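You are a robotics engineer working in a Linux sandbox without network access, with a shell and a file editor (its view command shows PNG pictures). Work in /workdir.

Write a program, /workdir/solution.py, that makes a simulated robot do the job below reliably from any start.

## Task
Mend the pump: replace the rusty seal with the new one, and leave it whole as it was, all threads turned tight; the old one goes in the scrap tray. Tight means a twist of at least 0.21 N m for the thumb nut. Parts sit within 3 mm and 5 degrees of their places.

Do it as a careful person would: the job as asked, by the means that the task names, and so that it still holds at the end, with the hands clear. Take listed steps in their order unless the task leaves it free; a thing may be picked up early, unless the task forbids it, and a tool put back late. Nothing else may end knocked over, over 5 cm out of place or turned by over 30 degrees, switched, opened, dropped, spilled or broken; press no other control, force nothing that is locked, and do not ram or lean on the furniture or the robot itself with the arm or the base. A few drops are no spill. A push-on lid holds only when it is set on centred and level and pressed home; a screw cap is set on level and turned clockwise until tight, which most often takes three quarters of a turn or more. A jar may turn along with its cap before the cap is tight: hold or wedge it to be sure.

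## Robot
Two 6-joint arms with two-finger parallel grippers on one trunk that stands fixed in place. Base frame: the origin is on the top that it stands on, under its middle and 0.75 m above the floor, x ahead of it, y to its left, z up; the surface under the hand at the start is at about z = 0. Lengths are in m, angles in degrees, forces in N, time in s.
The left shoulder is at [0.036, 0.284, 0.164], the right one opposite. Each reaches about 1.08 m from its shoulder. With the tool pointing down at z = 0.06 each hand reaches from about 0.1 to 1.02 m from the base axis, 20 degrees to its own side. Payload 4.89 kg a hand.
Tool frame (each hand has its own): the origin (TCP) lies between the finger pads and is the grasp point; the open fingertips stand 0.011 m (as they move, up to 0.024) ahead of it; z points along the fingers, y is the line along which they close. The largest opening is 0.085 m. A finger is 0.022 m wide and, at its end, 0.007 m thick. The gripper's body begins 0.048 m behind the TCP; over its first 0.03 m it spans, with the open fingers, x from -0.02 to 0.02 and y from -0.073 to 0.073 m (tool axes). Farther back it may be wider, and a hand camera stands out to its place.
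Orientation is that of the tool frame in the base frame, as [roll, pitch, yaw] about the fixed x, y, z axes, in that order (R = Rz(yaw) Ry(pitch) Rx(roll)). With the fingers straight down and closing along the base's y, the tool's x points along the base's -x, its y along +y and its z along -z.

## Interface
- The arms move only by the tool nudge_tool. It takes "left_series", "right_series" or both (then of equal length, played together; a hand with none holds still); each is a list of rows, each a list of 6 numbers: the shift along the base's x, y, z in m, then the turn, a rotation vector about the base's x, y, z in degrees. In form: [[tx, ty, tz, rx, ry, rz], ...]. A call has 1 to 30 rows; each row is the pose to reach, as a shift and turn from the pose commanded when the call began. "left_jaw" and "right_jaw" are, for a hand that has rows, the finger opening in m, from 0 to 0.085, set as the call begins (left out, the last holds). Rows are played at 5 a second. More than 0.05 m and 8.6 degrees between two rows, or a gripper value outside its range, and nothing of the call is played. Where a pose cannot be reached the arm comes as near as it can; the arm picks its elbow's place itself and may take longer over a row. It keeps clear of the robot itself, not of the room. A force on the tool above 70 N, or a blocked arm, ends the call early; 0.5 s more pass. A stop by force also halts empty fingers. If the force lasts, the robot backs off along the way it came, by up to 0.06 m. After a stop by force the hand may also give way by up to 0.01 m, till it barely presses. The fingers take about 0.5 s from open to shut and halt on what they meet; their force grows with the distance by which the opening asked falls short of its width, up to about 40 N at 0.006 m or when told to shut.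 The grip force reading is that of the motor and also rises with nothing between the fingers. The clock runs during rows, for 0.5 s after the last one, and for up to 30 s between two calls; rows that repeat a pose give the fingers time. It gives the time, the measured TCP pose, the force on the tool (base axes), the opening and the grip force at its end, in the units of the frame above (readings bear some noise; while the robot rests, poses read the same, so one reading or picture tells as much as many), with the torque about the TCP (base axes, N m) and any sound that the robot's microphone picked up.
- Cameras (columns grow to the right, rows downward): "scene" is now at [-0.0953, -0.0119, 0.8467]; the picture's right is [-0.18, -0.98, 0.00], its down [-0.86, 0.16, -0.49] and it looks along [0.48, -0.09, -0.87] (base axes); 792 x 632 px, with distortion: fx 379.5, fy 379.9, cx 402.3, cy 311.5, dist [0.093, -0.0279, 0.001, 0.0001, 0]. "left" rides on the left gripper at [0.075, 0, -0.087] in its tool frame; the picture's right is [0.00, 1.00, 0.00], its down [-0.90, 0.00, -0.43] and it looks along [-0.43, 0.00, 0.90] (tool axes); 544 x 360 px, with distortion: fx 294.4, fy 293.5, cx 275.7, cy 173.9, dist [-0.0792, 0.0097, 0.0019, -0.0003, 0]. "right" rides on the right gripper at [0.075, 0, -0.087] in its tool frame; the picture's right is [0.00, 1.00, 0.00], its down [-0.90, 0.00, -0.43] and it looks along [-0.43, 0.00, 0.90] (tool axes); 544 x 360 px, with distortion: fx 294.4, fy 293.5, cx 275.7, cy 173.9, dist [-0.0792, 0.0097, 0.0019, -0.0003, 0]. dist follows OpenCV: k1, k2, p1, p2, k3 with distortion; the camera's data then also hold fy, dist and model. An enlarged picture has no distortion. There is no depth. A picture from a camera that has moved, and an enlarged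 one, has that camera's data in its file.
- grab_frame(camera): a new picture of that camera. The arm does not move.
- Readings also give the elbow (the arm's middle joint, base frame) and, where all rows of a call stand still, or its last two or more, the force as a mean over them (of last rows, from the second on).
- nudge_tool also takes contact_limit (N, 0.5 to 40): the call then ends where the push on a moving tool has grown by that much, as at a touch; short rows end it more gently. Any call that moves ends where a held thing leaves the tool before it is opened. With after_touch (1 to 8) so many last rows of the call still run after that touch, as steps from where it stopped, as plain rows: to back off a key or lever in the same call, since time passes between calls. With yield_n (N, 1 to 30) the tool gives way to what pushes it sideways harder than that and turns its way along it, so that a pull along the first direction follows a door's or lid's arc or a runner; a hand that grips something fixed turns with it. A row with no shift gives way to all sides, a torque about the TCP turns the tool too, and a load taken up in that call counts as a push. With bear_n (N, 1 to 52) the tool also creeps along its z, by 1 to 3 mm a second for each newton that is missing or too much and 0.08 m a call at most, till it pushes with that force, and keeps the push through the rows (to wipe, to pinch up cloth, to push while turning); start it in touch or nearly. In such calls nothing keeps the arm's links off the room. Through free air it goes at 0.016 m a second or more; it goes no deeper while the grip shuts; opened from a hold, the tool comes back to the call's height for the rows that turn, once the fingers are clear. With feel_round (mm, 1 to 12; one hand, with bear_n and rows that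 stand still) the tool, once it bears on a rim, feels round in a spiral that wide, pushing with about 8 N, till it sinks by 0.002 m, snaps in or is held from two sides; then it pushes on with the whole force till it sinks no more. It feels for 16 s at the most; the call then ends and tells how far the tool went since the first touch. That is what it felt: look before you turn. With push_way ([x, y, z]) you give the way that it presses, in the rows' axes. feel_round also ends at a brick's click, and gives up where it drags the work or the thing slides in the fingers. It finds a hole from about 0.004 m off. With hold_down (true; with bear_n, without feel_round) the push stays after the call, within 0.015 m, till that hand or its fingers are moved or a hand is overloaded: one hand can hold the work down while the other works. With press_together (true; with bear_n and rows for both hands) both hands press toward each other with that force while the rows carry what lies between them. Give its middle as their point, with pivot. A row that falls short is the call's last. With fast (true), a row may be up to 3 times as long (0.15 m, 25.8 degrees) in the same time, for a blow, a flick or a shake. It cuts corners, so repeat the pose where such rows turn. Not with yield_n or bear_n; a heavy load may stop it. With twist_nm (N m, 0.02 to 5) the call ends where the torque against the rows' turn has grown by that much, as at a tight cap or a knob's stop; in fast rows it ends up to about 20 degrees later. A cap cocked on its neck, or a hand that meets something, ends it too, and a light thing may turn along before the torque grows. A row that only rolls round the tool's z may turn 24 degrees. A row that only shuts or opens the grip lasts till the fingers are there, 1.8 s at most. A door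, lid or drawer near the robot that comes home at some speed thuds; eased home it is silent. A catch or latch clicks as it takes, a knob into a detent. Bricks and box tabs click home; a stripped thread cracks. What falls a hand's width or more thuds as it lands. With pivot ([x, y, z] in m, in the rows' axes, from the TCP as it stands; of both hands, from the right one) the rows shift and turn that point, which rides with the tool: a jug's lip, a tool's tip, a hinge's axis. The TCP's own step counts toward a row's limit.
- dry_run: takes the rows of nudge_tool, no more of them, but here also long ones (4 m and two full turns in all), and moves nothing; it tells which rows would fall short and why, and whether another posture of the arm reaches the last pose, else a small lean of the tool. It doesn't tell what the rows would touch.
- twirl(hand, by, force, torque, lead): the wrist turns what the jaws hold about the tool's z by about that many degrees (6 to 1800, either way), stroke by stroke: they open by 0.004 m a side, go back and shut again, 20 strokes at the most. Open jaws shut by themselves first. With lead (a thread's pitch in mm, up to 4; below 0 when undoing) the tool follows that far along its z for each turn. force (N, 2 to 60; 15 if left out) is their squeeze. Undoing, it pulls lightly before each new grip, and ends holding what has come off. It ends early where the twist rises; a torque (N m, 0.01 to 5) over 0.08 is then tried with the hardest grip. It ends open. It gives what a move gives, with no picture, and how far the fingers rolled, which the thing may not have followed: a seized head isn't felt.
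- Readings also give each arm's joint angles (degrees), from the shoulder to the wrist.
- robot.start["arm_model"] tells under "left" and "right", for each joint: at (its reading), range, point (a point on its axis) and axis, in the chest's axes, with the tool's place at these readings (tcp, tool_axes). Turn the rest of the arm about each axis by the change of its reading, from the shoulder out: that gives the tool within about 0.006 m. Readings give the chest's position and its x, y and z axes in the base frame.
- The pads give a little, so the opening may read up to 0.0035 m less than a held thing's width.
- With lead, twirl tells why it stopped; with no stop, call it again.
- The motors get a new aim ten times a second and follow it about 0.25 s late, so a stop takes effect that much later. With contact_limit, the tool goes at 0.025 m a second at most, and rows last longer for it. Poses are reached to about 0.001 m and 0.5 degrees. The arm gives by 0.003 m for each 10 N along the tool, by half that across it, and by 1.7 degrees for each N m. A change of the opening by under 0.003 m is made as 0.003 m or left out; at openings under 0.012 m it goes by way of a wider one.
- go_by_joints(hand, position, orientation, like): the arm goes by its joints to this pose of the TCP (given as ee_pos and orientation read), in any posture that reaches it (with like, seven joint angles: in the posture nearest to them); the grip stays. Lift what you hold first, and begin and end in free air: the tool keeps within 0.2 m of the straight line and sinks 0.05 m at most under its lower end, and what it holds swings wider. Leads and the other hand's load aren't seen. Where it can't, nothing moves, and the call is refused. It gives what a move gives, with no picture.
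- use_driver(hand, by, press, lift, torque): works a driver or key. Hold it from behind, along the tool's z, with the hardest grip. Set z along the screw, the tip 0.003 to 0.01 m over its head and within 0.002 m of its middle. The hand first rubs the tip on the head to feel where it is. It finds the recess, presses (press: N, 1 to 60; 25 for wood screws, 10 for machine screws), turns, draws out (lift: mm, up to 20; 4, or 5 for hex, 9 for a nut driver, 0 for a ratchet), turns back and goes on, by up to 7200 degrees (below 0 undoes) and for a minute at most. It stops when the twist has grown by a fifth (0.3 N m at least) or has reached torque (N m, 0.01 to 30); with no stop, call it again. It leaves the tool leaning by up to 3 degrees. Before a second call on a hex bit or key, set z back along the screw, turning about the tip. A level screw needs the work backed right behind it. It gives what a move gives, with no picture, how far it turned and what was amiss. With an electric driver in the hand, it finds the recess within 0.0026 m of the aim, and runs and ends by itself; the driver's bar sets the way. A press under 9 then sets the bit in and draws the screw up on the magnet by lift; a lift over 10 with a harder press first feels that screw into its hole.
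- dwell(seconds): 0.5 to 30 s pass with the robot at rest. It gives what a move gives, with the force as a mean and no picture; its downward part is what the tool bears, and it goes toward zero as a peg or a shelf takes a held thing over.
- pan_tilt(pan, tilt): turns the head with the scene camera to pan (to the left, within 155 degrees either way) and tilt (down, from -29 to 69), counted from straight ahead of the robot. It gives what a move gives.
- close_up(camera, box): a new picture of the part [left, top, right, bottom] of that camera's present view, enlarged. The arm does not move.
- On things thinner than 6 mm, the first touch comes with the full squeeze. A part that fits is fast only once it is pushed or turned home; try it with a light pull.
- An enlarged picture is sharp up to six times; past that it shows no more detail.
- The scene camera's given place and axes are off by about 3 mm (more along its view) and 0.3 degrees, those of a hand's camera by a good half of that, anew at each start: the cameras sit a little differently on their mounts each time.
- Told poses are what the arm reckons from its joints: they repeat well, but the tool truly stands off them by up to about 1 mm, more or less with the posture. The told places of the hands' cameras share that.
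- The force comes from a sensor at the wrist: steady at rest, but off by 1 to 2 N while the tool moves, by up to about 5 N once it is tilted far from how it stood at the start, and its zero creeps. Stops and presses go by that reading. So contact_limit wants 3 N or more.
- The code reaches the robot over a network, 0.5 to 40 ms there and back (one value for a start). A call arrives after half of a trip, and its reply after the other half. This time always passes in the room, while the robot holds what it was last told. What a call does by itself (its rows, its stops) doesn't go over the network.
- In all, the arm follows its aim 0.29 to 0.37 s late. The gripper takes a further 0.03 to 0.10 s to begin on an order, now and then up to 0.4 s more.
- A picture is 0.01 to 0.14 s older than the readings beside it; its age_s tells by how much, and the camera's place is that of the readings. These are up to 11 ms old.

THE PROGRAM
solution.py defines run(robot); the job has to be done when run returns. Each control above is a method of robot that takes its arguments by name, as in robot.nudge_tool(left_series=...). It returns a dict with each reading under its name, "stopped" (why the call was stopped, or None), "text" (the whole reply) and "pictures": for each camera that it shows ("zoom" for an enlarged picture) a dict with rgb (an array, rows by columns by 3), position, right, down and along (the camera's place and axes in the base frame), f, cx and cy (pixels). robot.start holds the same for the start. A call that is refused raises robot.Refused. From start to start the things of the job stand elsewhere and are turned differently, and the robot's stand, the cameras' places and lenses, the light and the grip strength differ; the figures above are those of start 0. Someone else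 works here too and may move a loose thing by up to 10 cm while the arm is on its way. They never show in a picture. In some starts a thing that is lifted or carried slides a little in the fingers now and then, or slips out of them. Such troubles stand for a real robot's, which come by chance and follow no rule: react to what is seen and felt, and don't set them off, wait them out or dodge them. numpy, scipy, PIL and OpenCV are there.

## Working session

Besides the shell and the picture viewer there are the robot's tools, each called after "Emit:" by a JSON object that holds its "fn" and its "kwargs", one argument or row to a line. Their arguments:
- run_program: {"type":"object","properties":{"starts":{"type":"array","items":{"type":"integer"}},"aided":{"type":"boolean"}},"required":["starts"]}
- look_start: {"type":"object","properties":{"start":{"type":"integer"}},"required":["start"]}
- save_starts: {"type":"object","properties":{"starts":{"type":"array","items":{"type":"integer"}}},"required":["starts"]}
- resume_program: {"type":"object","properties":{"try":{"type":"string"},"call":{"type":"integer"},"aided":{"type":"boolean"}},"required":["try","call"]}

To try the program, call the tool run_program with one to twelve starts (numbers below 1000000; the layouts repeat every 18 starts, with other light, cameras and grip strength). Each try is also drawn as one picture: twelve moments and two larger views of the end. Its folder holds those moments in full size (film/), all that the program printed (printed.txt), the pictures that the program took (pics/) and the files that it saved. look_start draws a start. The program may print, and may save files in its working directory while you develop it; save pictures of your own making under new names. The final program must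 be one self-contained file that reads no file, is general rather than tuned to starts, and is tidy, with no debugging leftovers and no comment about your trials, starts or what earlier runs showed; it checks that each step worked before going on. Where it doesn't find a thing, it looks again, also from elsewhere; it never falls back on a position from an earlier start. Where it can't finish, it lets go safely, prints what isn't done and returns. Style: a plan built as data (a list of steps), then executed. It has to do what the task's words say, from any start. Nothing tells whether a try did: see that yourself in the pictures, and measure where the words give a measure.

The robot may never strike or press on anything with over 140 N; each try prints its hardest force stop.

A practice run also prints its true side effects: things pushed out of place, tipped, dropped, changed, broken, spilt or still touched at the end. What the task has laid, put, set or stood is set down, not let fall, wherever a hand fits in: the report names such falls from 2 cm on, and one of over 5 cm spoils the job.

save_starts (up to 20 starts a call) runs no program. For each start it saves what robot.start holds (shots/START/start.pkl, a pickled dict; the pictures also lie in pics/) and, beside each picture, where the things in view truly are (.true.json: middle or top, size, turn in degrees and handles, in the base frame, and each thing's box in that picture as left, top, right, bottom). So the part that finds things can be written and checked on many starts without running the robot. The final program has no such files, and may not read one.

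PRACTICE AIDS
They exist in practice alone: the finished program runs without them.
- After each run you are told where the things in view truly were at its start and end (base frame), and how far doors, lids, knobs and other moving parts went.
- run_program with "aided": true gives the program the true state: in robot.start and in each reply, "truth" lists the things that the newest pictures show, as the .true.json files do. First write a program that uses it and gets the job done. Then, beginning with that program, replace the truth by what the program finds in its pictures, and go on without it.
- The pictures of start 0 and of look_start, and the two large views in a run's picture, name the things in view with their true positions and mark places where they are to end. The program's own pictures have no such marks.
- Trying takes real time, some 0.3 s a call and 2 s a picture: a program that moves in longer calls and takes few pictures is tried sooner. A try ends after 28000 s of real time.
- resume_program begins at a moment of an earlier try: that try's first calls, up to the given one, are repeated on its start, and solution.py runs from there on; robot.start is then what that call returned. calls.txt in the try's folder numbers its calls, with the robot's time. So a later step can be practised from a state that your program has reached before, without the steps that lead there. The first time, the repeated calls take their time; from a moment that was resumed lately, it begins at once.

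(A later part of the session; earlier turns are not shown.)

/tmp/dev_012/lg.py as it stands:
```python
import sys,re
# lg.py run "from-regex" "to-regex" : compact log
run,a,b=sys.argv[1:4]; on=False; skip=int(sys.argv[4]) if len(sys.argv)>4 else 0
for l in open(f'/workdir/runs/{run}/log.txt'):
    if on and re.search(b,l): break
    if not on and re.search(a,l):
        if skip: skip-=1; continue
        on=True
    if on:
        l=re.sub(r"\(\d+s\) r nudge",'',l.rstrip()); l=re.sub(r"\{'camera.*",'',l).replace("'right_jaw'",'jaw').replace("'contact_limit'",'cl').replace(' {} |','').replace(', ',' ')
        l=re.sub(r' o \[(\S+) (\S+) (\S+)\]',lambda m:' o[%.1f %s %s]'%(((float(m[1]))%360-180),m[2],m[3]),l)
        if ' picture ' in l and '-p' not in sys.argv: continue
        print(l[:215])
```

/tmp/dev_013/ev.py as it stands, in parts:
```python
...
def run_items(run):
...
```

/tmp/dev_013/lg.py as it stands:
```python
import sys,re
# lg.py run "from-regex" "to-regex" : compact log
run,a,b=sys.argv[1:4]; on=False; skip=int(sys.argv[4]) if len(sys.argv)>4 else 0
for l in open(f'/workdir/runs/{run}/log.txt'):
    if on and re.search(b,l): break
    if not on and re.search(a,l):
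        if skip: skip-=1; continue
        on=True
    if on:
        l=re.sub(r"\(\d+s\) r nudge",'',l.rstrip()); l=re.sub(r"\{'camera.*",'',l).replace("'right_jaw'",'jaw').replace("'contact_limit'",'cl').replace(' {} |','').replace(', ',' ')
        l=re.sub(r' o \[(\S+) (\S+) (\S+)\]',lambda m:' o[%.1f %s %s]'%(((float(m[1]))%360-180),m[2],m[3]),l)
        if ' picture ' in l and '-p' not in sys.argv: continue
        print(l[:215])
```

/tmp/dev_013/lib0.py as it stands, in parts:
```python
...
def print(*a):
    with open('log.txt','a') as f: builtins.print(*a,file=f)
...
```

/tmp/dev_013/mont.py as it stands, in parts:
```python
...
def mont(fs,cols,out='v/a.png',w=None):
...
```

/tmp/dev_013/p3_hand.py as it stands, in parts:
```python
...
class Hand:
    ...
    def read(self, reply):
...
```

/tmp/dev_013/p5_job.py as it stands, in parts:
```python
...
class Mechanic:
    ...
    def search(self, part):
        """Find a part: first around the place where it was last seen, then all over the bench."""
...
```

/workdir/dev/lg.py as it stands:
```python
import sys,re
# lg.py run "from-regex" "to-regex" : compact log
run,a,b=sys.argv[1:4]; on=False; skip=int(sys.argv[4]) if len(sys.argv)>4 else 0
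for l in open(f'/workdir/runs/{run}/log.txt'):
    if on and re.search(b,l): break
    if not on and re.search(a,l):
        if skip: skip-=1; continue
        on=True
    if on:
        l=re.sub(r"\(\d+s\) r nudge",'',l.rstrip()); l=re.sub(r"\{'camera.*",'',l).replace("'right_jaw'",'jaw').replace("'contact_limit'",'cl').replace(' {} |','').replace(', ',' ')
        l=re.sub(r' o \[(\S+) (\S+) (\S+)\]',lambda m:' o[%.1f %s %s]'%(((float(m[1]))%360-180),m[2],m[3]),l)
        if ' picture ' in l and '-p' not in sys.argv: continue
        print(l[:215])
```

View /workdir/v/a.png

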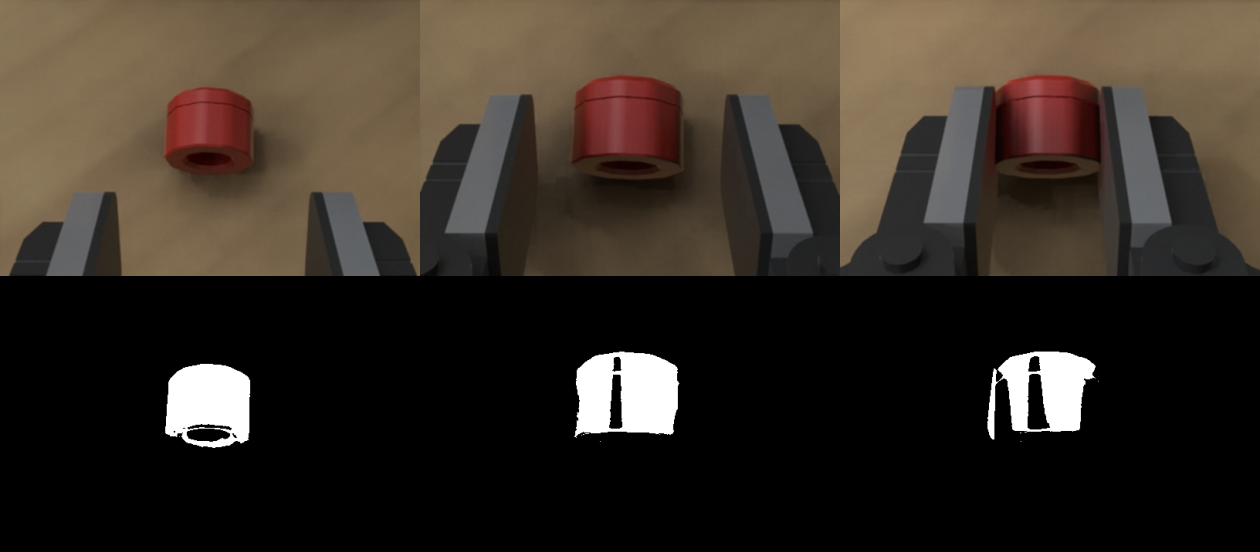

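```bash
cd /workdir; f(){ grep -vE "dry \(|tray True|SLOW|chose" | grep -E "^   |PRINT|INJ|STEP|cl: 6.*STOP|cl: 5.*STOP|jaw: 0.0\}" | sed -e 's/STOP stopped in row \([0-9]*\).*/STOP \1/' -e 's/ F \[.*gap/ gap/' -e 's/confirm/cf/' -e 's/ tilt/ t/g' -e 's/ yaw/ y/g' | cut -c1-150; }; python3 dev/lg.py 013_start125 "STEP fit the diff" "zzz" | f | head -100
```

```text
STEP fit the diffuser
   cf diffuser True [339.0 -242.3 0.0] t 0.0 y 0.2 share 0.79 n 355 col 0.99 TRUE [0.339 -0.242 0.011] t 0 y -90.0
   cf diffuser True [338.8 -242.0 0.0] t 0.0 y 0.2 share 0.82 n 347 col 0.99 TRUE [0.339 -0.242 0.011] t 0 y -90.0
   cf diffuser True [338.6 -242.2 0.0] t 0.0 y 0.2 share 0.79 n 314 col 0.98 TRUE [0.339 -0.242 0.011] t 0 y -90.0
  #1149 t=1390 n=1 {jaw: 0.0} | p [0.3389 -0.2421 0.0323] o[-0.1 0.0 180.0] gap 0.038 40.5 q6 8.6
   cf diffuser True [338.5 -242.3 0.0] t 0.0 y 0.2 share 0.75 n 310 col 0.95 TRUE [0.339 -0.242 0.011] t 0 y -90.0
   grasped diffuser [0.3 -0.1 32.0] t 179.9
   grip diffuser  [0.4 -0.1 31.9] t 179.8 steady 0.75 slid 0.74 n 310 slid at [0.5 -0.1 31.8] world [194.4 99.8 205.7] TRUE [0.194 0.1 0.217] t 0 y -9
   pump True [195.0 99.8] y 0.10 share 0.66 worst 0.66 n 554 views 1
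   pump True [194.9 100.0] y 0.08 share 0.62 worst 0.58 n 1361 views 2
   cf diffuser True [195.5 99.7 147.1] t 0.1 y 0.1 share 0.88 n 672 col 0.89 TRUE [0.196 0.1 0.158] t 0 y -86.0
STEP screw nut 1 tight
   cf nut 1 False [371.0 -96.5 0.0] t 0.0 y 136.5 share 0.06 n 106 col 0.00 TRUE [0.386 -0.122 0.008] t 0 y -94.0
PRINT screw nut 1 tight: the nut 1 is not where it was
   pump True [195.0 99.9] y 0.08 share 0.60 worst 0.58 n 1398 views 2
STEP screw nut 1 tight
   sightings nut 1 [[386.5 -122.5 10.0] [446.5 -599.5 10.0] [281.5 -590.5 10.0]]
   cf nut 1 True [386.3 -121.9 0.0] t 0.0 y 136.7 share 0.53 n 303 col 0.64 TRUE [0.386 -0.122 0.008] t 0 y -94.0
   cf nut 1 True [386.3 -122.0 0.0] t 0.0 y 136.7 share 0.69 n 107 col 0.81 TRUE [0.386 -0.122 0.008] t 0 y -94.0
   cf nut 1 False [386.2 -122.2 0.0] t 0.0 y 136.7 share 0.42 n 103 col 0.44 TRUE [0.386 -0.122 0.008] t 0 y -94.0
PRINT screw nut 1 tight: the nut 1 is not where it was
   pump True [194.8 100.2] y 0.10 share 0.64 worst 0.64 n 1393 views 2
STEP screw nut 1 tight
   sightings nut 1 [[386.5 -125.5 10.0] [233.5 -602.5 10.0] [410.5 -68.5 10.0]]
   cf nut 1 True [386.2 -122.0 0.0] t 0.0 y 136.9 share 0.45 n 304 col 0.48 TRUE [0.386 -0.122 0.008] t 0 y -94.0
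   cf nut 1 False [386.3 -122.2 0.0] t 0.0 y 136.9 share 0.38 n 107 col 0.39 TRUE [0.386 -0.122 0.008] t 0 y -94.0
PRINT SKIP screw nut 1 tight: the nut 1 is not where it was
STEP screw nut 2 tight
   cf nut 2 True [322.8 -145.7 0.0] t 0.0 y 125.6 share 0.84 n 107 col 0.89 TRUE [0.323 -0.146 0.008] t 0 y -140.0
   cf nut 2 True [322.6 -145.5 0.0] t 0.0 y 125.6 share 0.86 n 103 col 0.94 TRUE [0.323 -0.146 0.008] t 0 y -140.0
   cf nut 2 True [322.7 -145.7 0.0] t 0.0 y 125.6 share 0.84 n 100 col 0.95 TRUE [0.323 -0.146 0.008] t 0 y -140.0
  #1291 t=1545 n=1 {jaw: 0.0} | p [0.323 -0.1453 0.0265] o[0.0 0.0 -179.8] gap 0.0277 39.6 q6 25.5
   cf nut 2 True [322.7 -145.4 0.0] t 0.0 y 125.6 share 0.82 n 100 col 0.84 TRUE [0.323 -0.145 0.008] t 0 y -140.0
   grasped nut 2 [0.1 0.1 26.3] t 180.0
   grip nut 2  [0.1 -0.0 26.4] t 179.8 steady 0.89 slid 0.89 n 100 slid at [-0.6 -0.0 27.3] world [163.4 153.9 206.6] TRUE [0.164 0.154 0.215] t 0 y 7
   stud [195.5 100.8] share 0.67 [47]
   cf nut 2 True [163.7 153.6 168.5] t 0.0 y 0.1 share 0.79 n 100 col 0.84 TRUE [0.164 0.154 0.177] t 0 y 77.0
   cf nut 2 True [163.7 153.4 168.5] t 0.0 y 0.1 share 0.79 n 100 col 0.84 TRUE [0.164 0.154 0.177] t 0 y 77.0
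   cf nut 2 True [163.6 153.6 168.5] t 0.0 y 0.1 share 0.82 n 100 col 0.88 TRUE [0.164 0.154 0.177] t 0 y 77.0
  #1313 t=1575 n=16 {'twist_nm': 0.3 jaw: 0.0} | p [0.1638 0.1537 0.1944] o[0.0 0.1 78.3] gap 0.0261 40.1 q6 168.1
  #1316 t=1584 n=16 {'twist_nm': 0.3 jaw: 0.0} | p [0.1639 0.1539 0.1931] o[0.0 0.2 78.5] gap 0.0281 39.3 q6 168.0
  #1319 t=1593 n=16 {'twist_nm': 0.3 jaw: 0.0} | p [0.1638 0.1541 0.1914] o[-0.3 0.1 78.3] gap 0.0261 39.3 q6 168.3
  #1322 t=1602 n=16 {'twist_nm': 0.3 jaw: 0.0} | p [0.164 0.154 0.1905] o[-0.2 0.1 78.5] gap 0.0281 39.5 q6 168.1
  #1325 t=1610 n=16 {'twist_nm': 0.3 jaw: 0.0} | p [0.164 0.154 0.1896] o[-0.3 0.0 78.3] gap 0.0261 39.6 q6 168.3
  #1328 t=1619 n=16 {'twist_nm': 0.3 jaw: 0.0} | p [0.164 0.154 0.1881] o[-0.2 0.0 78.3] gap 0.0281 39.5 q6 168.2
  #1331 t=1628 n=29 {'twist_nm': 0.3 jaw: 0.0} | p [0.164 0.154 0.1881] o[0.1 0.0 -83.2] gap 0.0261 39.3 q6 -30.3 STOP 16
  #1334 t=1632 n=29 {'twist_nm': 0.3 jaw: 0.0} | p [0.1641 0.154 0.1879] o[0.0 0.1 53.0] gap 0.0261 39.9 q6 -166.6 STOP 3
  #1337 t=1635 n=29 {'twist_nm': 0.3 jaw: 0.0} | p [0.1641 0.154 0.1879] o[0.0 0.1 52.8] gap 0.0261 39.8 q6 -166.4 STOP 3
  #1340 t=1639 n=29 {'twist_nm': 0.3 jaw: 0.0} | p [0.1641 0.154 0.1879] o[0.0 0.1 52.9] gap 0.0261 39.7 q6 -166.5 STOP 3
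  #1343 t=1642 n=29 {'twist_nm': 0.3 jaw: 0.0} | p [0.1641 0.1539 0.1879] o[0.0 0.0 53.1] gap 0.0261 39.3 q6 -166.6 STOP 3
  #1346 t=1645 n=29 {'twist_nm': 0.3 jaw: 0.0} | p [0.1641 0.1539 0.1879] o[0.0 0.0 53.2] gap 0.0261 39.9 q6 -166.7 STOP 3
  #1349 t=1649 n=29 {'twist_nm': 0.3 jaw: 0.0} | p [0.1641 0.154 0.1878] o[0.0 0.0 53.0] gap 0.0261 39.3 q6 -166.5 STOP 3
  #1352 t=1652 n=29 {'twist_nm': 0.3 jaw: 0.0} | p [0.1641 0.154 0.1878] o[0.0 0.0 53.1] gap 0.0261 40.2 q6 -166.6 STOP 3
   pump True [194.9 100.1] y 0.07 share 0.65 worst 0.64 n 1526 views 2
   cf nut 2 True [164.0 154.0 161.1] t 1.4 y 0.1 share 0.85 n 197 col 0.85 TRUE [0.164 0.154 0.169] t 0 y 76.0
PRINT screw nut 2 tight: nut 2 does not get tight
   pump True [194.8 100.1] y 0.02 share 0.59 worst 0.57 n 1276 views 2
STEP screw nut 2 tight
   cf nut 2 True [163.8 153.9 161.0] t 0.0 y 0.1 share 0.76 n 100 col 0.84 TRUE [0.164 0.154 0.169] t 0 y 76.0
   cf nut 2 True [163.8 153.7 161.0] t 0.0 y 0.1 share 0.78 n 100 col 0.87 TRUE [0.164 0.154 0.169] t 0 y 76.0
   cf nut 2 True [163.6 153.5 161.0] t 0.0 y 0.1 share 0.81 n 100 col 0.89 TRUE [0.164 0.154 0.169] t 0 y 76.0
  #1385 t=1690 n=29 {'twist_nm': 0.3 jaw: 0.0} | p [0.164 0.1539 0.1877] o[-0.1 0.1 53.1] gap 0.0261 39.5 q6 -166.6 STOP 3
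  #1388 t=1693 n=29 {'twist_nm': 0.3 jaw: 0.0} | p [0.1641 0.1539 0.1877] o[-0.1 0.1 53.0] gap 0.0261 40.0 q6 -166.5 STOP 3
  #1391 t=1697 n=29 {'twist_nm': 0.3 jaw: 0.0} | p [0.1641 0.1539 0.1877] o[-0.1 0.1 52.8] gap 0.0261 39.8 q6 -166.3 STOP 3
  #1394 t=1700 n=29 {'twist_nm': 0.3 jaw: 0.0} | p [0.1641 0.1539 0.1876] o[0.0 0.1 53.1] gap 0.0261 40.0 q6 -166.6 STOP 3
  #1397 t=1703 n=29 {'twist_nm': 0.3 jaw: 0.0} | p [0.1641 0.1539 0.1877] o[0.0 0.0 52.8] gap 0.0261 39.7 q6 -166.4 STOP 3
  #1400 t=1707 n=29 {'twist_nm': 0.3 jaw: 0.0} | p [0.1641 0.1539 0.1876] o[0.0 0.0 53.0] gap 0.0261 40.3 q6 -166.6 STOP 3
  #1403 t=1710 n=29 {'twist_nm': 0.3 jaw: 0.0} | p [0.1641 0.1539 0.1876] o[0.0 0.0 52.9] gap 0.0261 39.3 q6 -166.4 STOP 3
  #1406 t=1713 n=29 {'twist_nm': 0.3 jaw: 0.0} | p [0.1641 0.1539 0.1876] o[0.0 0.0 53.0] gap 0.0261 39.7 q6 -166.6 STOP 3
  #1409 t=1716 n=29 {'twist_nm': 0.3 jaw: 0.0} | p [0.1641 0.1539 0.1876] o[0.0 0.0 52.9] gap 0.0261 40.1 q6 -166.4 STOP 3
  #1412 t=1720 n=29 {'twist_nm': 0.3 jaw: 0.0} | p [0.1641 0.1539 0.1876] o[0.0 0.0 52.9] gap 0.0261 39.5 q6 -166.4 STOP 3
  #1415 t=1723 n=29 {'twist_nm': 0.3 jaw: 0.0} | p [0.164 0.1539 0.1876] o[0.0 -0.1 53.0] gap 0.0261 39.4 q6 -166.6 STOP 3
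  #1418 t=1726 n=29 {'twist_nm': 0.3 jaw: 0.0} | p [0.164 0.1539 0.1876] o[0.0 -0.1 52.8] gap 0.0261 39.5 q6 -166.3 STOP 3
  #1421 t=1730 n=29 {'twist_nm': 0.3 jaw: 0.0} | p [0.164 0.1539 0.1876] o[0.0 -0.1 53.1] gap 0.0261 39.9 q6 -166.6 STOP 3
  #1424 t=1733 n=29 {'twist_nm': 0.3 jaw: 0.0} | p [0.164 0.1539 0.1876] o[0.0 -0.1 52.8] gap 0.0261 40.0 q6 -166.3 STOP 3
   pump True [194.9 100.1] y 0.02 share 0.64 worst 0.64 n 1520 views 2
   cf nut 2 True [164.1 153.9 160.9] t 1.3 y 0.0 share 0.86 n 195 col 0.85 TRUE [0.164 0.154 0.169] t 0 y 76.0
PRINT screw nut 2 tight: nut 2 does not get tight
   pump True [194.8 100.1] y -0.01 share 0.60 worst 0.56 n 1276 views 2
STEP screw nut 2 tight
   cf nut 2 True [163.8 153.6 161.0] t 0.0 y 0.0 share 0.78 n 100 col 0.84 TRUE [0.164 0.154 0.169] t 0 y 76.0
   cf nut 2 True [163.8 153.7 161.0] t 0.0 y 0.0 share 0.78 n 100 col 0.88 TRUE [0.164 0.154 0.169] t 0 y 76.0
   cf nut 2 True [163.7 153.6 161.0] t 0.0 y 0.0 share 0.82 n 97 col 0.87 TRUE [0.164 0.154 0.169] t 0 y 76.0
  #1457 t=1770 n=29 {'twist_nm': 0.3 jaw: 0.0} | p [0.1634 0.153 0.1879] o[0.0 -0.2 52.9] gap 0.0261 39.6 q6 -166.4 STOP 3
  #1460 t=1774 n=29 {'twist_nm': 0.3 jaw: 0.0} | p [0.1634 0.153 0.1878] o[0.0 -0.2 52.8] gap 0.0261 39.6 q6 -166.3 STOP 3
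  #1463 t=1777 n=29 {'twist_nm': 0.3 jaw: 0.0} | p [0.1633 0.153 0.1878] o[0.0 -0.2 52.9] gap 0.0261 39.1 q6 -166.4 STOP 3
  #1466 t=1780 n=29 {'twist_nm': 0.3 jaw: 0.0} | p [0.1634 0.153 0.1878] o[0.0 -0.3 53.3] gap 0.0261 39.8 q6 -166.8 STOP 3
  #1469 t=1784 n=29 {'twist_nm': 0.3 jaw: 0.0} | p [0.1633 0.153 0.1877] o[-0.1 -0.3 52.9] gap 0.0261 39.6 q6 -166.4 STOP 3
  #1472 t=1787 n=29 {'twist_nm': 0.3 jaw: 0.0} | p [0.1633 0.1529 0.1877] o[0.0 -0.3 53.0] gap 0.0261 39.5 q6 -166.5 STOP 3
  #1475 t=1790 n=29 {'twist_nm': 0.3 jaw: 0.0} | p [0.1633 0.1529 0.1876] o[0.0 -0.3 53.0] gap 0.0261 39.1 q6 -166.4 STOP 3
  #1478 t=1793 n=29 {'twist_nm': 0.3 jaw: 0.0} | p [0.1633 0.1529 0.1876] o[0.0 -0.4 52.9] gap 0.0261 40.3 q6 -166.4 STOP 3
  #1481 t=1796 n=29 {'twist_nm': 0.3 jaw: 0.0} | p [0.1633 0.1528 0.1876] o[0.0 -0.4 53.0] gap 0.0261 39.7 q6 -166.5 STOP 3
  #1484 t=1800 n=29 {'twist_nm': 0.3 jaw: 0.0} | p [0.1633 0.1529 0.1876] o[0.0 -0.4 52.9] gap 0.0261 39.8 q6 -166.3 STOP 3
  #1487 t=1803 n=29 {'twist_nm': 0.3 jaw: 0.0} | p [0.1632 0.1528 0.1876] o[0.0 -0.4 53.0] gap 0.0261 40.0 q6 -166.5 STOP 3
  #1490 t=1806 n=29 {'twist_nm': 0.3 jaw: 0.0} | p [0.1632 0.1528 0.1876] o[0.0 -0.5 53.3] gap 0.0261 39.4 q6 -166.7 STOP 3
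  #1493 t=1810 n=29 {'twist_nm': 0.3 jaw: 0.0} | p [0.1631 0.1527 0.1875] o[0.0 -0.5 53.3] gap 0.0261 39.7 q6 -166.7 STOP 3
  #1496 t=1813 n=29 {'twist_nm': 0.3 jaw: 0.0} | p [0.1631 0.1527 0.1875] o[0.0 -0.5 53.1] gap 0.0261 39.7 q6 -166.5 STOP 3
    try: _plain_run(_Spy(robot))
         ~~~~~~~~~~^^^^^^^^^^^^^
    action(*parts)
```

```bash
cd /workdir; grep -E "#(1328|1331|1332|1333|1334|1335|1336|1337|1340) " runs/013_start125/log.txt | sed -e 's/| p .* F/F/' | cut -c1-260; echo; python3 - <<'E'
import glob,re
for r in sorted(glob.glob('runs/012_*')+glob.glob('runs/013_*')):
    o=[]
    for l in open(r+'/log.txt'):
        if 'twist_nm' in l and 'STOP' in l:
            m=re.search(r' T \[\S+, \S+, (\S+)\].*row (\d+) \(right hand\): (\S+ \S+)',l); o.append('%s(r%s%s)'%(m[1],m[2],'' if 'torque' in m[3] else ' '+m[3]))
    if o: print(r[5:],*o[:8])
E
grep -n -B1 "confirm nut 1 False" runs/013_start125/log.txt | grep picture
```

```text
  #1328 t=1619(32s) r nudge n=16 {'twist_nm': 0.3, 'right_jaw': 0.0} F [0.7, 0.3, 0.8] T [-0.05, 0.04, 0.02] gap 0.0281 39.5 q6 168.2
  #1331 t=1628(36s) r nudge n=29 {'twist_nm': 0.3, 'right_jaw': 0.0} F [1.0, -0.1, 0.3] T [-0.02, 0.07, -0.04] gap 0.0261 39.3 q6 -30.3 STOP stopped in row 16 (right hand): the torque grew by the amount asked; the commanded pose is now the measured on
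  #1332 t=1629(6s) r nudge n=1 {'right_jaw': 0.0363} F [0.9, 0.1, 0.0] T [-0.02, 0.07, -0.01] gap 0.036 0.1 q6 -30.3
  #1333 t=1631(7s) r nudge n=7 {} F [0.0, 0.3, 0.2] T [-0.05, -0.03, 0.0] gap 0.036 0.0 q6 -168.3
  #1334 t=1632(8s) r nudge n=29 {'twist_nm': 0.3, 'right_jaw': 0.0} F [0.4, 0.5, 0.6] T [-0.09, 0.02, -0.14] gap 0.0261 39.9 q6 -166.6 STOP stopped in row 3 (right hand): the torque grew by the amount asked; the commanded pose is now the measured one
  #1335 t=1633(5s) r nudge n=1 {'right_jaw': 0.0363} F [0.6, 0.1, 0.5] T [-0.03, 0.03, 0.01] gap 0.036 0.1 q6 -167.1
  #1336 t=1634(3s) r nudge n=2 {} F [0.7, 0.7, 0.5] T [-0.1, 0.06, 0.0] gap 0.036 0.1 q6 -168.2
  #1337 t=1635(10s) r nudge n=29 {'twist_nm': 0.3, 'right_jaw': 0.0} F [0.6, 0.5, 0.2] T [-0.09, 0.03, -0.08] gap 0.0261 39.8 q6 -166.4 STOP stopped in row 3 (right hand): the torque grew by the amount asked; the commanded pose is now the measured one
  #1340 t=1639(9s) r nudge n=29 {'twist_nm': 0.3, 'right_jaw': 0.0} F [0.0, 0.1, 0.3] T [-0.02, -0.02, -0.14] gap 0.0261 39.7 q6 -166.5 STOP stopped in row 3 (right hand): the torque grew by the amount asked; the commanded pose is now the measured one

012_start0 -0.33(r19) -0.4(r17) -0.37(r17)
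012_start11 -0.3(r19) -0.39(r17) -0.37(r19)
012_start2 -0.25(r19) -0.24(r3) -0.09(r4) -0.26(r4) -0.3(r17) -0.26(r19)
012_start21 -0.35(r19) -0.4(r18) -0.39(r18)
012_start5 -0.39(r19) -0.36(r17) -0.3(r18)
013_start109 -0.35(r18) -0.36(r17) -0.32(r19)
013_start112 -0.31(r19) -0.38(r17) -0.38(r19)
013_start114 -0.08(r19) -0.03(r4) -0.5(r4) -0.33(r19) -0.34(r19)
013_start115 -0.42(r19) -0.36(r17) -0.33(r19)
013_start116 -0.33(r19) -0.39(r19)
013_start117 -0.29(r19) -0.36(r18)
013_start118 -0.22(r19) -0.03(r3) 0.05(r3) 0.08(r3) 0.12(r3) 0.01(r3) -0.32(r3) -0.3(r17)
013_start121 -0.39(r19) -0.37(r17)
013_start123 -0.32(r20) -0.34(r17) -0.37(r17)
013_start124 -0.26(r19) -0.06(r18) -0.5(r4) -0.31(r19)
013_start125 -0.04(r16) -0.14(r3) -0.08(r3) -0.14(r3) -0.06(r3) -0.19(r3) 0.0(r3) -0.18(r3)
1103-  #1175 picture 235 close_up {'camera': 'right', 'box': [194, 91, 357, 199]}
1145-  #1229 picture 246 close_up {'camera': 'right', 'box': [194, 129, 357, 237]}
1184-  #1281 picture 256 close_up {'camera': 'right', 'box': [193, 91, 356, 199]}
```

```bash
cd /workdir; cat > /tmp/a.py <<'E'
exec(open('/workdir/dev/ev.py').read())
view,items=run_items('013_start125')
ims=[]
for k in (235,245,246,253,255,256):
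    v=view(k); im=v.raw[:,:,::-1].copy(); ims.append(im)
mont(ims,3,'/workdir/v/a.png',w=420)
print([(x['name'],x['centre'],x.get('tilt')) for x in view(253).things+view(240).things if 'centre' in x])
E
python3 /tmp/a.py
```

```text
[('new seal', [0.195, 0.1, 0.131], 0), ('diffuser plate', [0.196, 0.1, 0.158], 0), ('pump cover', [0.404, -0.067, 0.022], 144), ('shaft cap', [0.195, 0.1, 0.165], 0), ('thumb nut', [0.386, -0.122, 0.008], 0), ('thumb nut', [0.323, -0.146, 0.008], 0), ('thumb nut', [0.394, -0.162, 0.008], 0), ('rusty seal', [0.225, -0.231, 0.01], 0), ('scrap tray', [0.205, -0.23, 0.014], 0), ('spare pump motor', [0.196, 0.089, 0.09], 0), ('spares box', [0.555, -0.34, 0.035], 0), ('new seal', [0.195, 0.1, 0.131], 0), ('impeller', [0.195, 0.1, 0.147], 0), ('diffuser plate', [0.196, 0.1, 0.158], 0), ('pump cover', [0.406, -0.082, 0.025], 136), ('shaft cap', [0.195, 0.1, 0.165], 0), ('thumb nut', [0.386, -0.122, 0.008], 0), ('thumb nut', [0.323, -0.146, 0.008], 0), ('thumb nut', [0.394, -0.162, 0.008], 0), ('rusty seal', [0.225, -0.231, 0.01], 0), ('spare pump motor', [0.196, 0.089, 0.09], 0), ('scrap tray', [0.205, -0.23, 0.014], 0), ('spares box', [0.555, -0.34, 0.035], 0)]
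```

View /workdir/v/a.png

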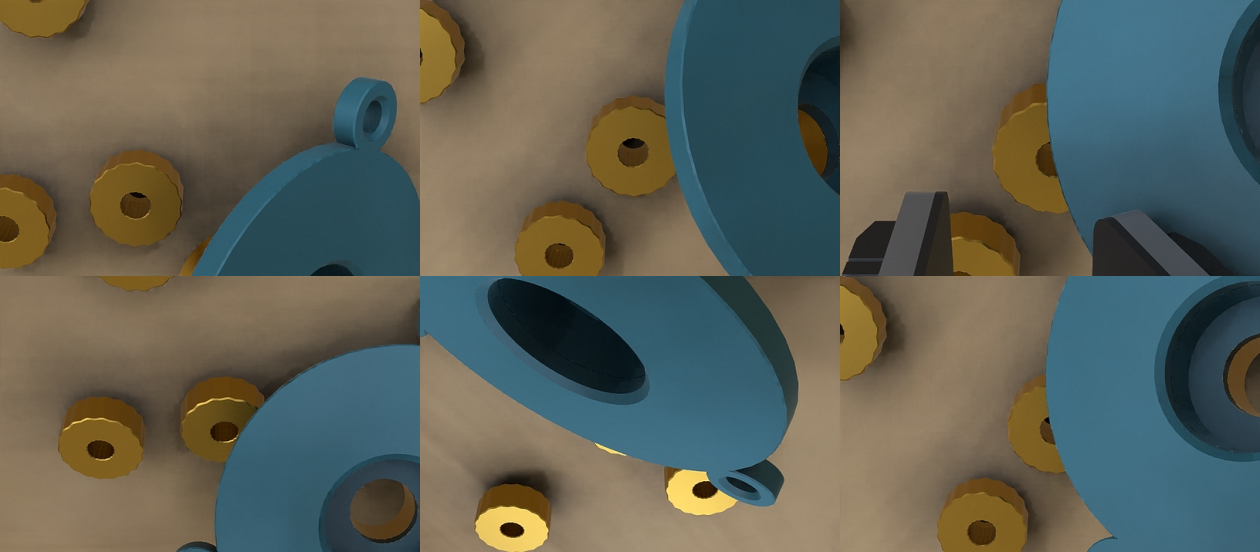

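```bash
cd /workdir; cat > dev/tr.sh <<'E'
#!/bin/bash
# tr.sh run "regex" before after : condensed log around a trouble
grep -vE "dry \(|tray True|SLOW| picture " runs/$1/log.txt | grep -E "^   |PRINT|INJ|STEP|contact_limit': [0-9]*\}.*STOP|jaw': 0.0\}|heard" | sed -e 's/STOP stopped in row \([0-9]*\)[^[]*/STOP \1 /' -e 's/ F \[.*gap/ gap/' -e 's/confirm/cf/' -e 's/ tilt/ t/g' -e 's/ yaw/ y/g' -e 's/([0-9]*s) r nudge//' -e "s/'contact_limit'/cl/" -e "s/'right_jaw'/jaw/" -e 's/, / /g' | cut -c1-160 | grep -E -m${5:-1} -B$3 -A$4 "$2"
E
chmod +x dev/tr.sh; dev/tr.sh 013_start115 "not where" 3 5; echo; dev/tr.sh 013_start112 "not where" 3 5; echo; dev/tr.sh 013_start116 "not where" 2 3; echo;  dev/tr.sh 013_start109 "stuck" 9 8
```

```text
   chose [282.5 -57.2 32.2] y 180 lean 0 dry 253
   cf diffuser True [282.4 -57.3 0.0] t 0.0 y 0.2 share 0.78 n 354 col 0.98 TRUE [0.282 -0.057 0.011] t 0 y -90.0
   cf diffuser False [283.5 -56.6 0.0] t 0.0 y 0.2 share 0.01 n 346 col 0.04 TRUE [0.206 -0.079 0.011] t 0 y -91.0
PRINT fit the diffuser: the diffuser is not where it was
   pump True [194.8 99.9] y 0.20 share 0.60 worst 0.60 n 1684 views 2 
STEP fit the diffuser
   sightings diffuser [[206.5 -80.5 10.0] [647.5 -140.5 10.0] [542.5 -326.5 10.0]]
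   chose [168.9 -80.5 113.4] y 180 lean 20 dry 267
   chose [225.3 -113.1 113.4] y -60 lean 20 dry 270

   chose [353.8 -209.7 26.5] y 180 lean 0 dry 256
   cf shaft cap True [354.1 -209.7 0.0] t 0.0 y -0.2 share 0.69 n 77 col 0.90 TRUE [0.354 -0.21 0.007] t 0 y -89.0
   cf shaft cap False [354.1 -209.7 0.0] t 0.0 y -0.2 share 0.00 n 73 col 0.00 TRUE [0.356 -0.156 0.007] t 0 y -95.0
PRINT SKIP press on the shaft cap: the shaft cap is not where it was
STEP fit the diffuser
   chose [329.7 -9.2 32.2] y -165 lean 0 dry 258
   cf diffuser True [329.9 -9.4 0.0] t 0.0 y 19.7 share 0.78 n 354 col 0.80 TRUE [0.33 -0.01 0.011] t 0 y -70.0
   cf diffuser True [329.8 -9.5 0.0] t 0.0 y 19.7 share 0.79 n 345 col 0.73 TRUE [0.33 -0.01 0.011] t 0 y -70.0
   cf diffuser True [329.8 -9.7 0.0] t 0.0 y 19.7 share 0.75 n 313 col 0.68 TRUE [0.33 -0.01 0.011] t 0 y -70.0

   chose [322.8 -146.0 27.0] y 180 lean 0 dry 317
   cf nut 2 False [323.0 -146.0 0.0] t 0.0 y 125.5 share 0.00 n 107 col 0.00 TRUE [0.297 -0.082 0.008] t 0 y -130.0
PRINT screw nut 2 tight: the nut 2 is not where it was
   pump True [195.3 100.3] y 0.07 share 0.75 worst 0.72 n 1864 views 2 
STEP screw nut 2 tight
   sightings nut 2 [[296.5 -83.5 10.0] [428.5 -650.5 10.0] [203.5 -611.5 10.0]]

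   chose [194.9 49.9 151.6] y 180 lean 0 dry 174
   cf rusty seal True [195.2 50.4 125.0] t 0.0 y -0.0 share 0.79 n 135 col 0.88 TRUE [0.195 0.05 0.131] t 0 y -90.0
   cf rusty seal True [194.9 50.4 125.0] t 0.0 y -0.0 share 0.84 n 135 col 0.91 TRUE [0.195 0.05 0.131] t 0 y -90.0
   cf rusty seal True [195.1 50.5 125.0] t 0.0 y -0.0 share 0.82 n 136 col 0.92 TRUE [0.195 0.05 0.131] t 0 y -90.0
  #615 t=809 n=1 {jaw: 0.0} | p [0.1951 0.0503 0.1516] o [179.9 0.0 179.9] gap 0.026 38.0 q6 58.2
   cf rusty seal True [195.0 50.4 125.0] t 0.0 y -0.0 share 0.86 n 134 col 0.85 TRUE [0.195 0.05 0.131] t 0 y -90.0
   grasped rusty seal [0.1 -0.1 26.9] t 179.9
INJECT drop rusty seal [194.6 50.0 149.8]
  #619 t=814 n=1 {jaw: 0.0} | p [0.1946 0.05 0.1768] o [179.9 0.1 179.9] gap 0.0101 37.6 q6 58.2
PRINT put the rusty seal in the scrap tray: the rusty seal is stuck
   pump True [195.1 49.9] y -0.03 share 0.60 worst 0.59 n 1963 views 2 
STEP put the rusty seal in the scrap tray
   sightings rusty seal [[188.6 49.4 150.0] [-57.5 207.5 10.0] [-162.5 -44.5 10.0]]
   chose [151.0 49.4 253.4] y 180 lean 20 dry 194
   chose [207.4 16.9 253.4] y -60 lean 20 dry 197
   chose [219.4 71.0 253.4] y 35 lean 20 dry 200
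   cf rusty seal True [195.3 50.1 124.8] t 0.7 y 0.6 share 0.74 n 415 col 0.68 TRUE [0.195 0.05 0.131] t 0 y -90.0
   chose [195.0 49.9 151.4] y 180 lean 1 dry 203
```

```bash
cd /workdir; grep -E "PRINT|INJ" runs/013_start125/log.txt | cut -c1-110 | head -20; dev/tr.sh 013_start125 "in the way" 5 3; echo; dev/tr.sh 013_start125 "hold of the shaft" 9 3
```

```text
INJECT drop nut 3 [230.2, -13.3, 222.0]
PRINT unscrew nut 3: the nut 3 slipped out of the fingers
INJECT drop nut 3 [419.4, 145.0, 26.2]
PRINT unscrew nut 3: the nut 3 slipped out of the fingers
INJECT drop cover [228.0, 81.8, 279.2]
PRINT take off the cover: the cover slipped out of the fingers
PRINT take off the cover: the fingers cannot get at the cover
PRINT take off the cover: the fingers did not get hold of the cover
PRINT SKIP take off the cover: the fingers did not get hold of the cover
PRINT take out the diffuser: something is in the way of the diffuser
PRINT take out the diffuser: something is in the way of the diffuser
INJECT drop shaft cap [194.3, 100.0, 208.1]
PRINT pull off the shaft cap: the shaft cap slipped out of the fingers
INJECT drop shaft cap [298.2, -41.7, 211.5]
PRINT pull off the shaft cap: the shaft cap slipped out of the fingers
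PRINT pull off the shaft cap: the fingers did not get hold of the shaft cap
PRINT press on the shaft cap: the fingers did not get hold of the shaft cap
PRINT press on the shaft cap: the shaft cap is not where it was
PRINT screw nut 1 tight: the nut 1 is not where it was
PRINT screw nut 1 tight: the nut 1 is not where it was
   cf diffuser True [194.5 99.2 147.0] t 0.0 y 0.1 share 0.77 n 293 col 0.81 TRUE [0.195 0.099 0.158] t 0 y -90.0
   grasped diffuser [0.5 -0.0 31.5] t 179.8
   chose [466.6 -98.0 31.6] y 180 lean 0 dry 159
   grip diffuser  [0.5 -0.1 31.6] t 179.8 steady 0.76 slid 0.75 n 310 slid at [0.5 -0.1 31.7] world [466.3 -98.3 49.4] TRUE [0.466 -0.098 0.06] t 0 y -90.0
  #525 t=715 n=8 {cl: 5} | p [0.4675 -0.0977 0.0757] o [-179.9 0.0 179.9] gap 0.038 40.4 q6 23.5 STOP 3 
PRINT take out the diffuser: something is in the way of the diffuser
STEP take out the diffuser
   chose [370.5 -1.9 31.7] y 180 lean 0 dry 161
   grip diffuser  [0.6 -0.1 31.6] t 179.0 steady 0.63 slid 0.72 n 310 slid at [1.2 -0.1 31.8] world [369.6 -2.3 49.4] TRUE [0.37 -0.002 0.06] t 4 y -90.0

   chose [363.3 -5.1 113.4] y -60 lean 20 dry 211
   chose [344.5 27.5 120.0] y 60 lean 0 dry 214
   cf shaft cap True [344.5 26.1 14.2] t 178.9 y -120.7 share 0.77 n 290 col 0.76 TRUE [0.345 0.026 0.007] t 180 y 147.0
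   chose [338.6 15.4 28.1] y -118 lean 31 dry 217
   cf shaft cap True [343.8 25.7 14.2] t 178.9 y -120.5 share 0.83 n 89 col 0.86 TRUE [0.345 0.026 0.007] t 180 y 147.0
   cf shaft cap True [344.1 25.3 14.2] t 178.9 y -120.3 share 0.84 n 89 col 0.88 TRUE [0.345 0.026 0.007] t 180 y 147.0
   cf shaft cap True [343.9 25.2 14.2] t 178.9 y -120.1 share 0.77 n 89 col 0.38 TRUE [0.345 0.026 0.007] t 180 y 147.0
  #695 t=888 n=1 {jaw: 0.0} | p [0.3381 0.0147 0.0287] o [-179.2 30.8 -117.6] gap 0.0201 39.8 q6 -22.7
   cf shaft cap False [344.6 26.4 14.2] t 178.9 y -120.1 share 0.70 n 89 col 0.17 TRUE [0.344 0.026 0.007] t 180 y 147.0
PRINT pull off the shaft cap: the fingers did not get hold of the shaft cap
   pump True [194.9 99.9] y 0.10 share 0.65 worst 0.64 n 1796 views 2 
STEP pull off the shaft cap
   sightings shaft cap [[344.5 27.5 10.0]]
```

```bash
cd /workdir; python3 - <<'E'
import glob,re,collections
D=collections.defaultdict(list)
for r in sorted(glob.glob('runs/013_*')):
    L=open(r+'/log.txt').read().split('\n')
    for i,l in enumerate(L):
        if l.startswith('INJECT'):
            name=l[12:l.find('[')].strip(); p=eval(l[l.find('['):])
            nx=next((x for x in L[i:] if 'confirm '+name in x and 'TRUE' in x),'')
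            m=re.search(r'TRUE (\[.*?\]) tilt (\S+)',nx)
            if m: q=eval(m[1]); D[re.sub(r' \d','',name)].append('%.0f->z%.0f,d%.0f,t%s'%(p[2],q[2]*1000,((q[0]*1000-p[0])**2+(q[1]*1000-p[1])**2)**.5,m[2]))
for k,v in D.items(): print(k,*sorted(v,key=lambda s:float(s.split('-')[0])),sep=' | ')
E
```

```text
nut | 26->z8,d0,t0 | 44->z8,d1,t0 | 201->z177,d0,t0 | 204->z177,d1,t0 | 207->z177,d0,t0 | 208->z177,d1,t0 | 211->z177,d1,t0 | 211->z177,d1,t0 | 217->z177,d1,t0 | 218->z177,d0,t0 | 221->z8,d44,t180 | 222->z8,d1,t0 | 222->z8,d1,t0 | 222->z177,d1,t0 | 222->z177,d0,t0 | 222->z8,d1,t0 | 222->z8,d125,t0 | 222->z8,d254,t0 | 223->z8,d1,t0 | 234->z206,d1,t0 | 246->z206,d0,t0 | 248->z8,d1,t0
diffuser | 45->z11,d1,t0 | 162->z11,d1,t0 | 174->z158,d0,t0 | 186->z158,d0,t0 | 187->z158,d2,t0 | 188->z158,d0,t0 | 208->z11,d1,t0 | 247->z11,d17,t0
impeller | 20->z10,d0,t0 | 50->z10,d1,t0 | 160->z147,d0,t0 | 167->z147,d0,t0 | 168->z147,d1,t0 | 172->z147,d1,t0 | 177->z147,d0,t0 | 177->z147,d1,t0 | 181->z147,d0,t0
rusty seal | 150->z131,d0,t0 | 170->z131,d0,t0 | 170->z131,d1,t0 | 223->z18,d1,t0 | 225->z131,d19,t180
shaft cap | 89->z7,d68,t180 | 193->z166,d0,t0 | 194->z166,d1,t0 | 198->z166,d1,t0 | 204->z166,d1,t0 | 208->z166,d1,t0 | 212->z7,d82,t180
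cover | 177->z176,d10,t0 | 178->z176,d9,t0 | 179->z176,d9,t0 | 179->z176,d10,t0 | 193->z176,d9,t0 | 241->z176,d10,t0 | 279->z22,d234,t180
new seal | 45->z6,d30,t180 | 167->z6,d5,t0
```

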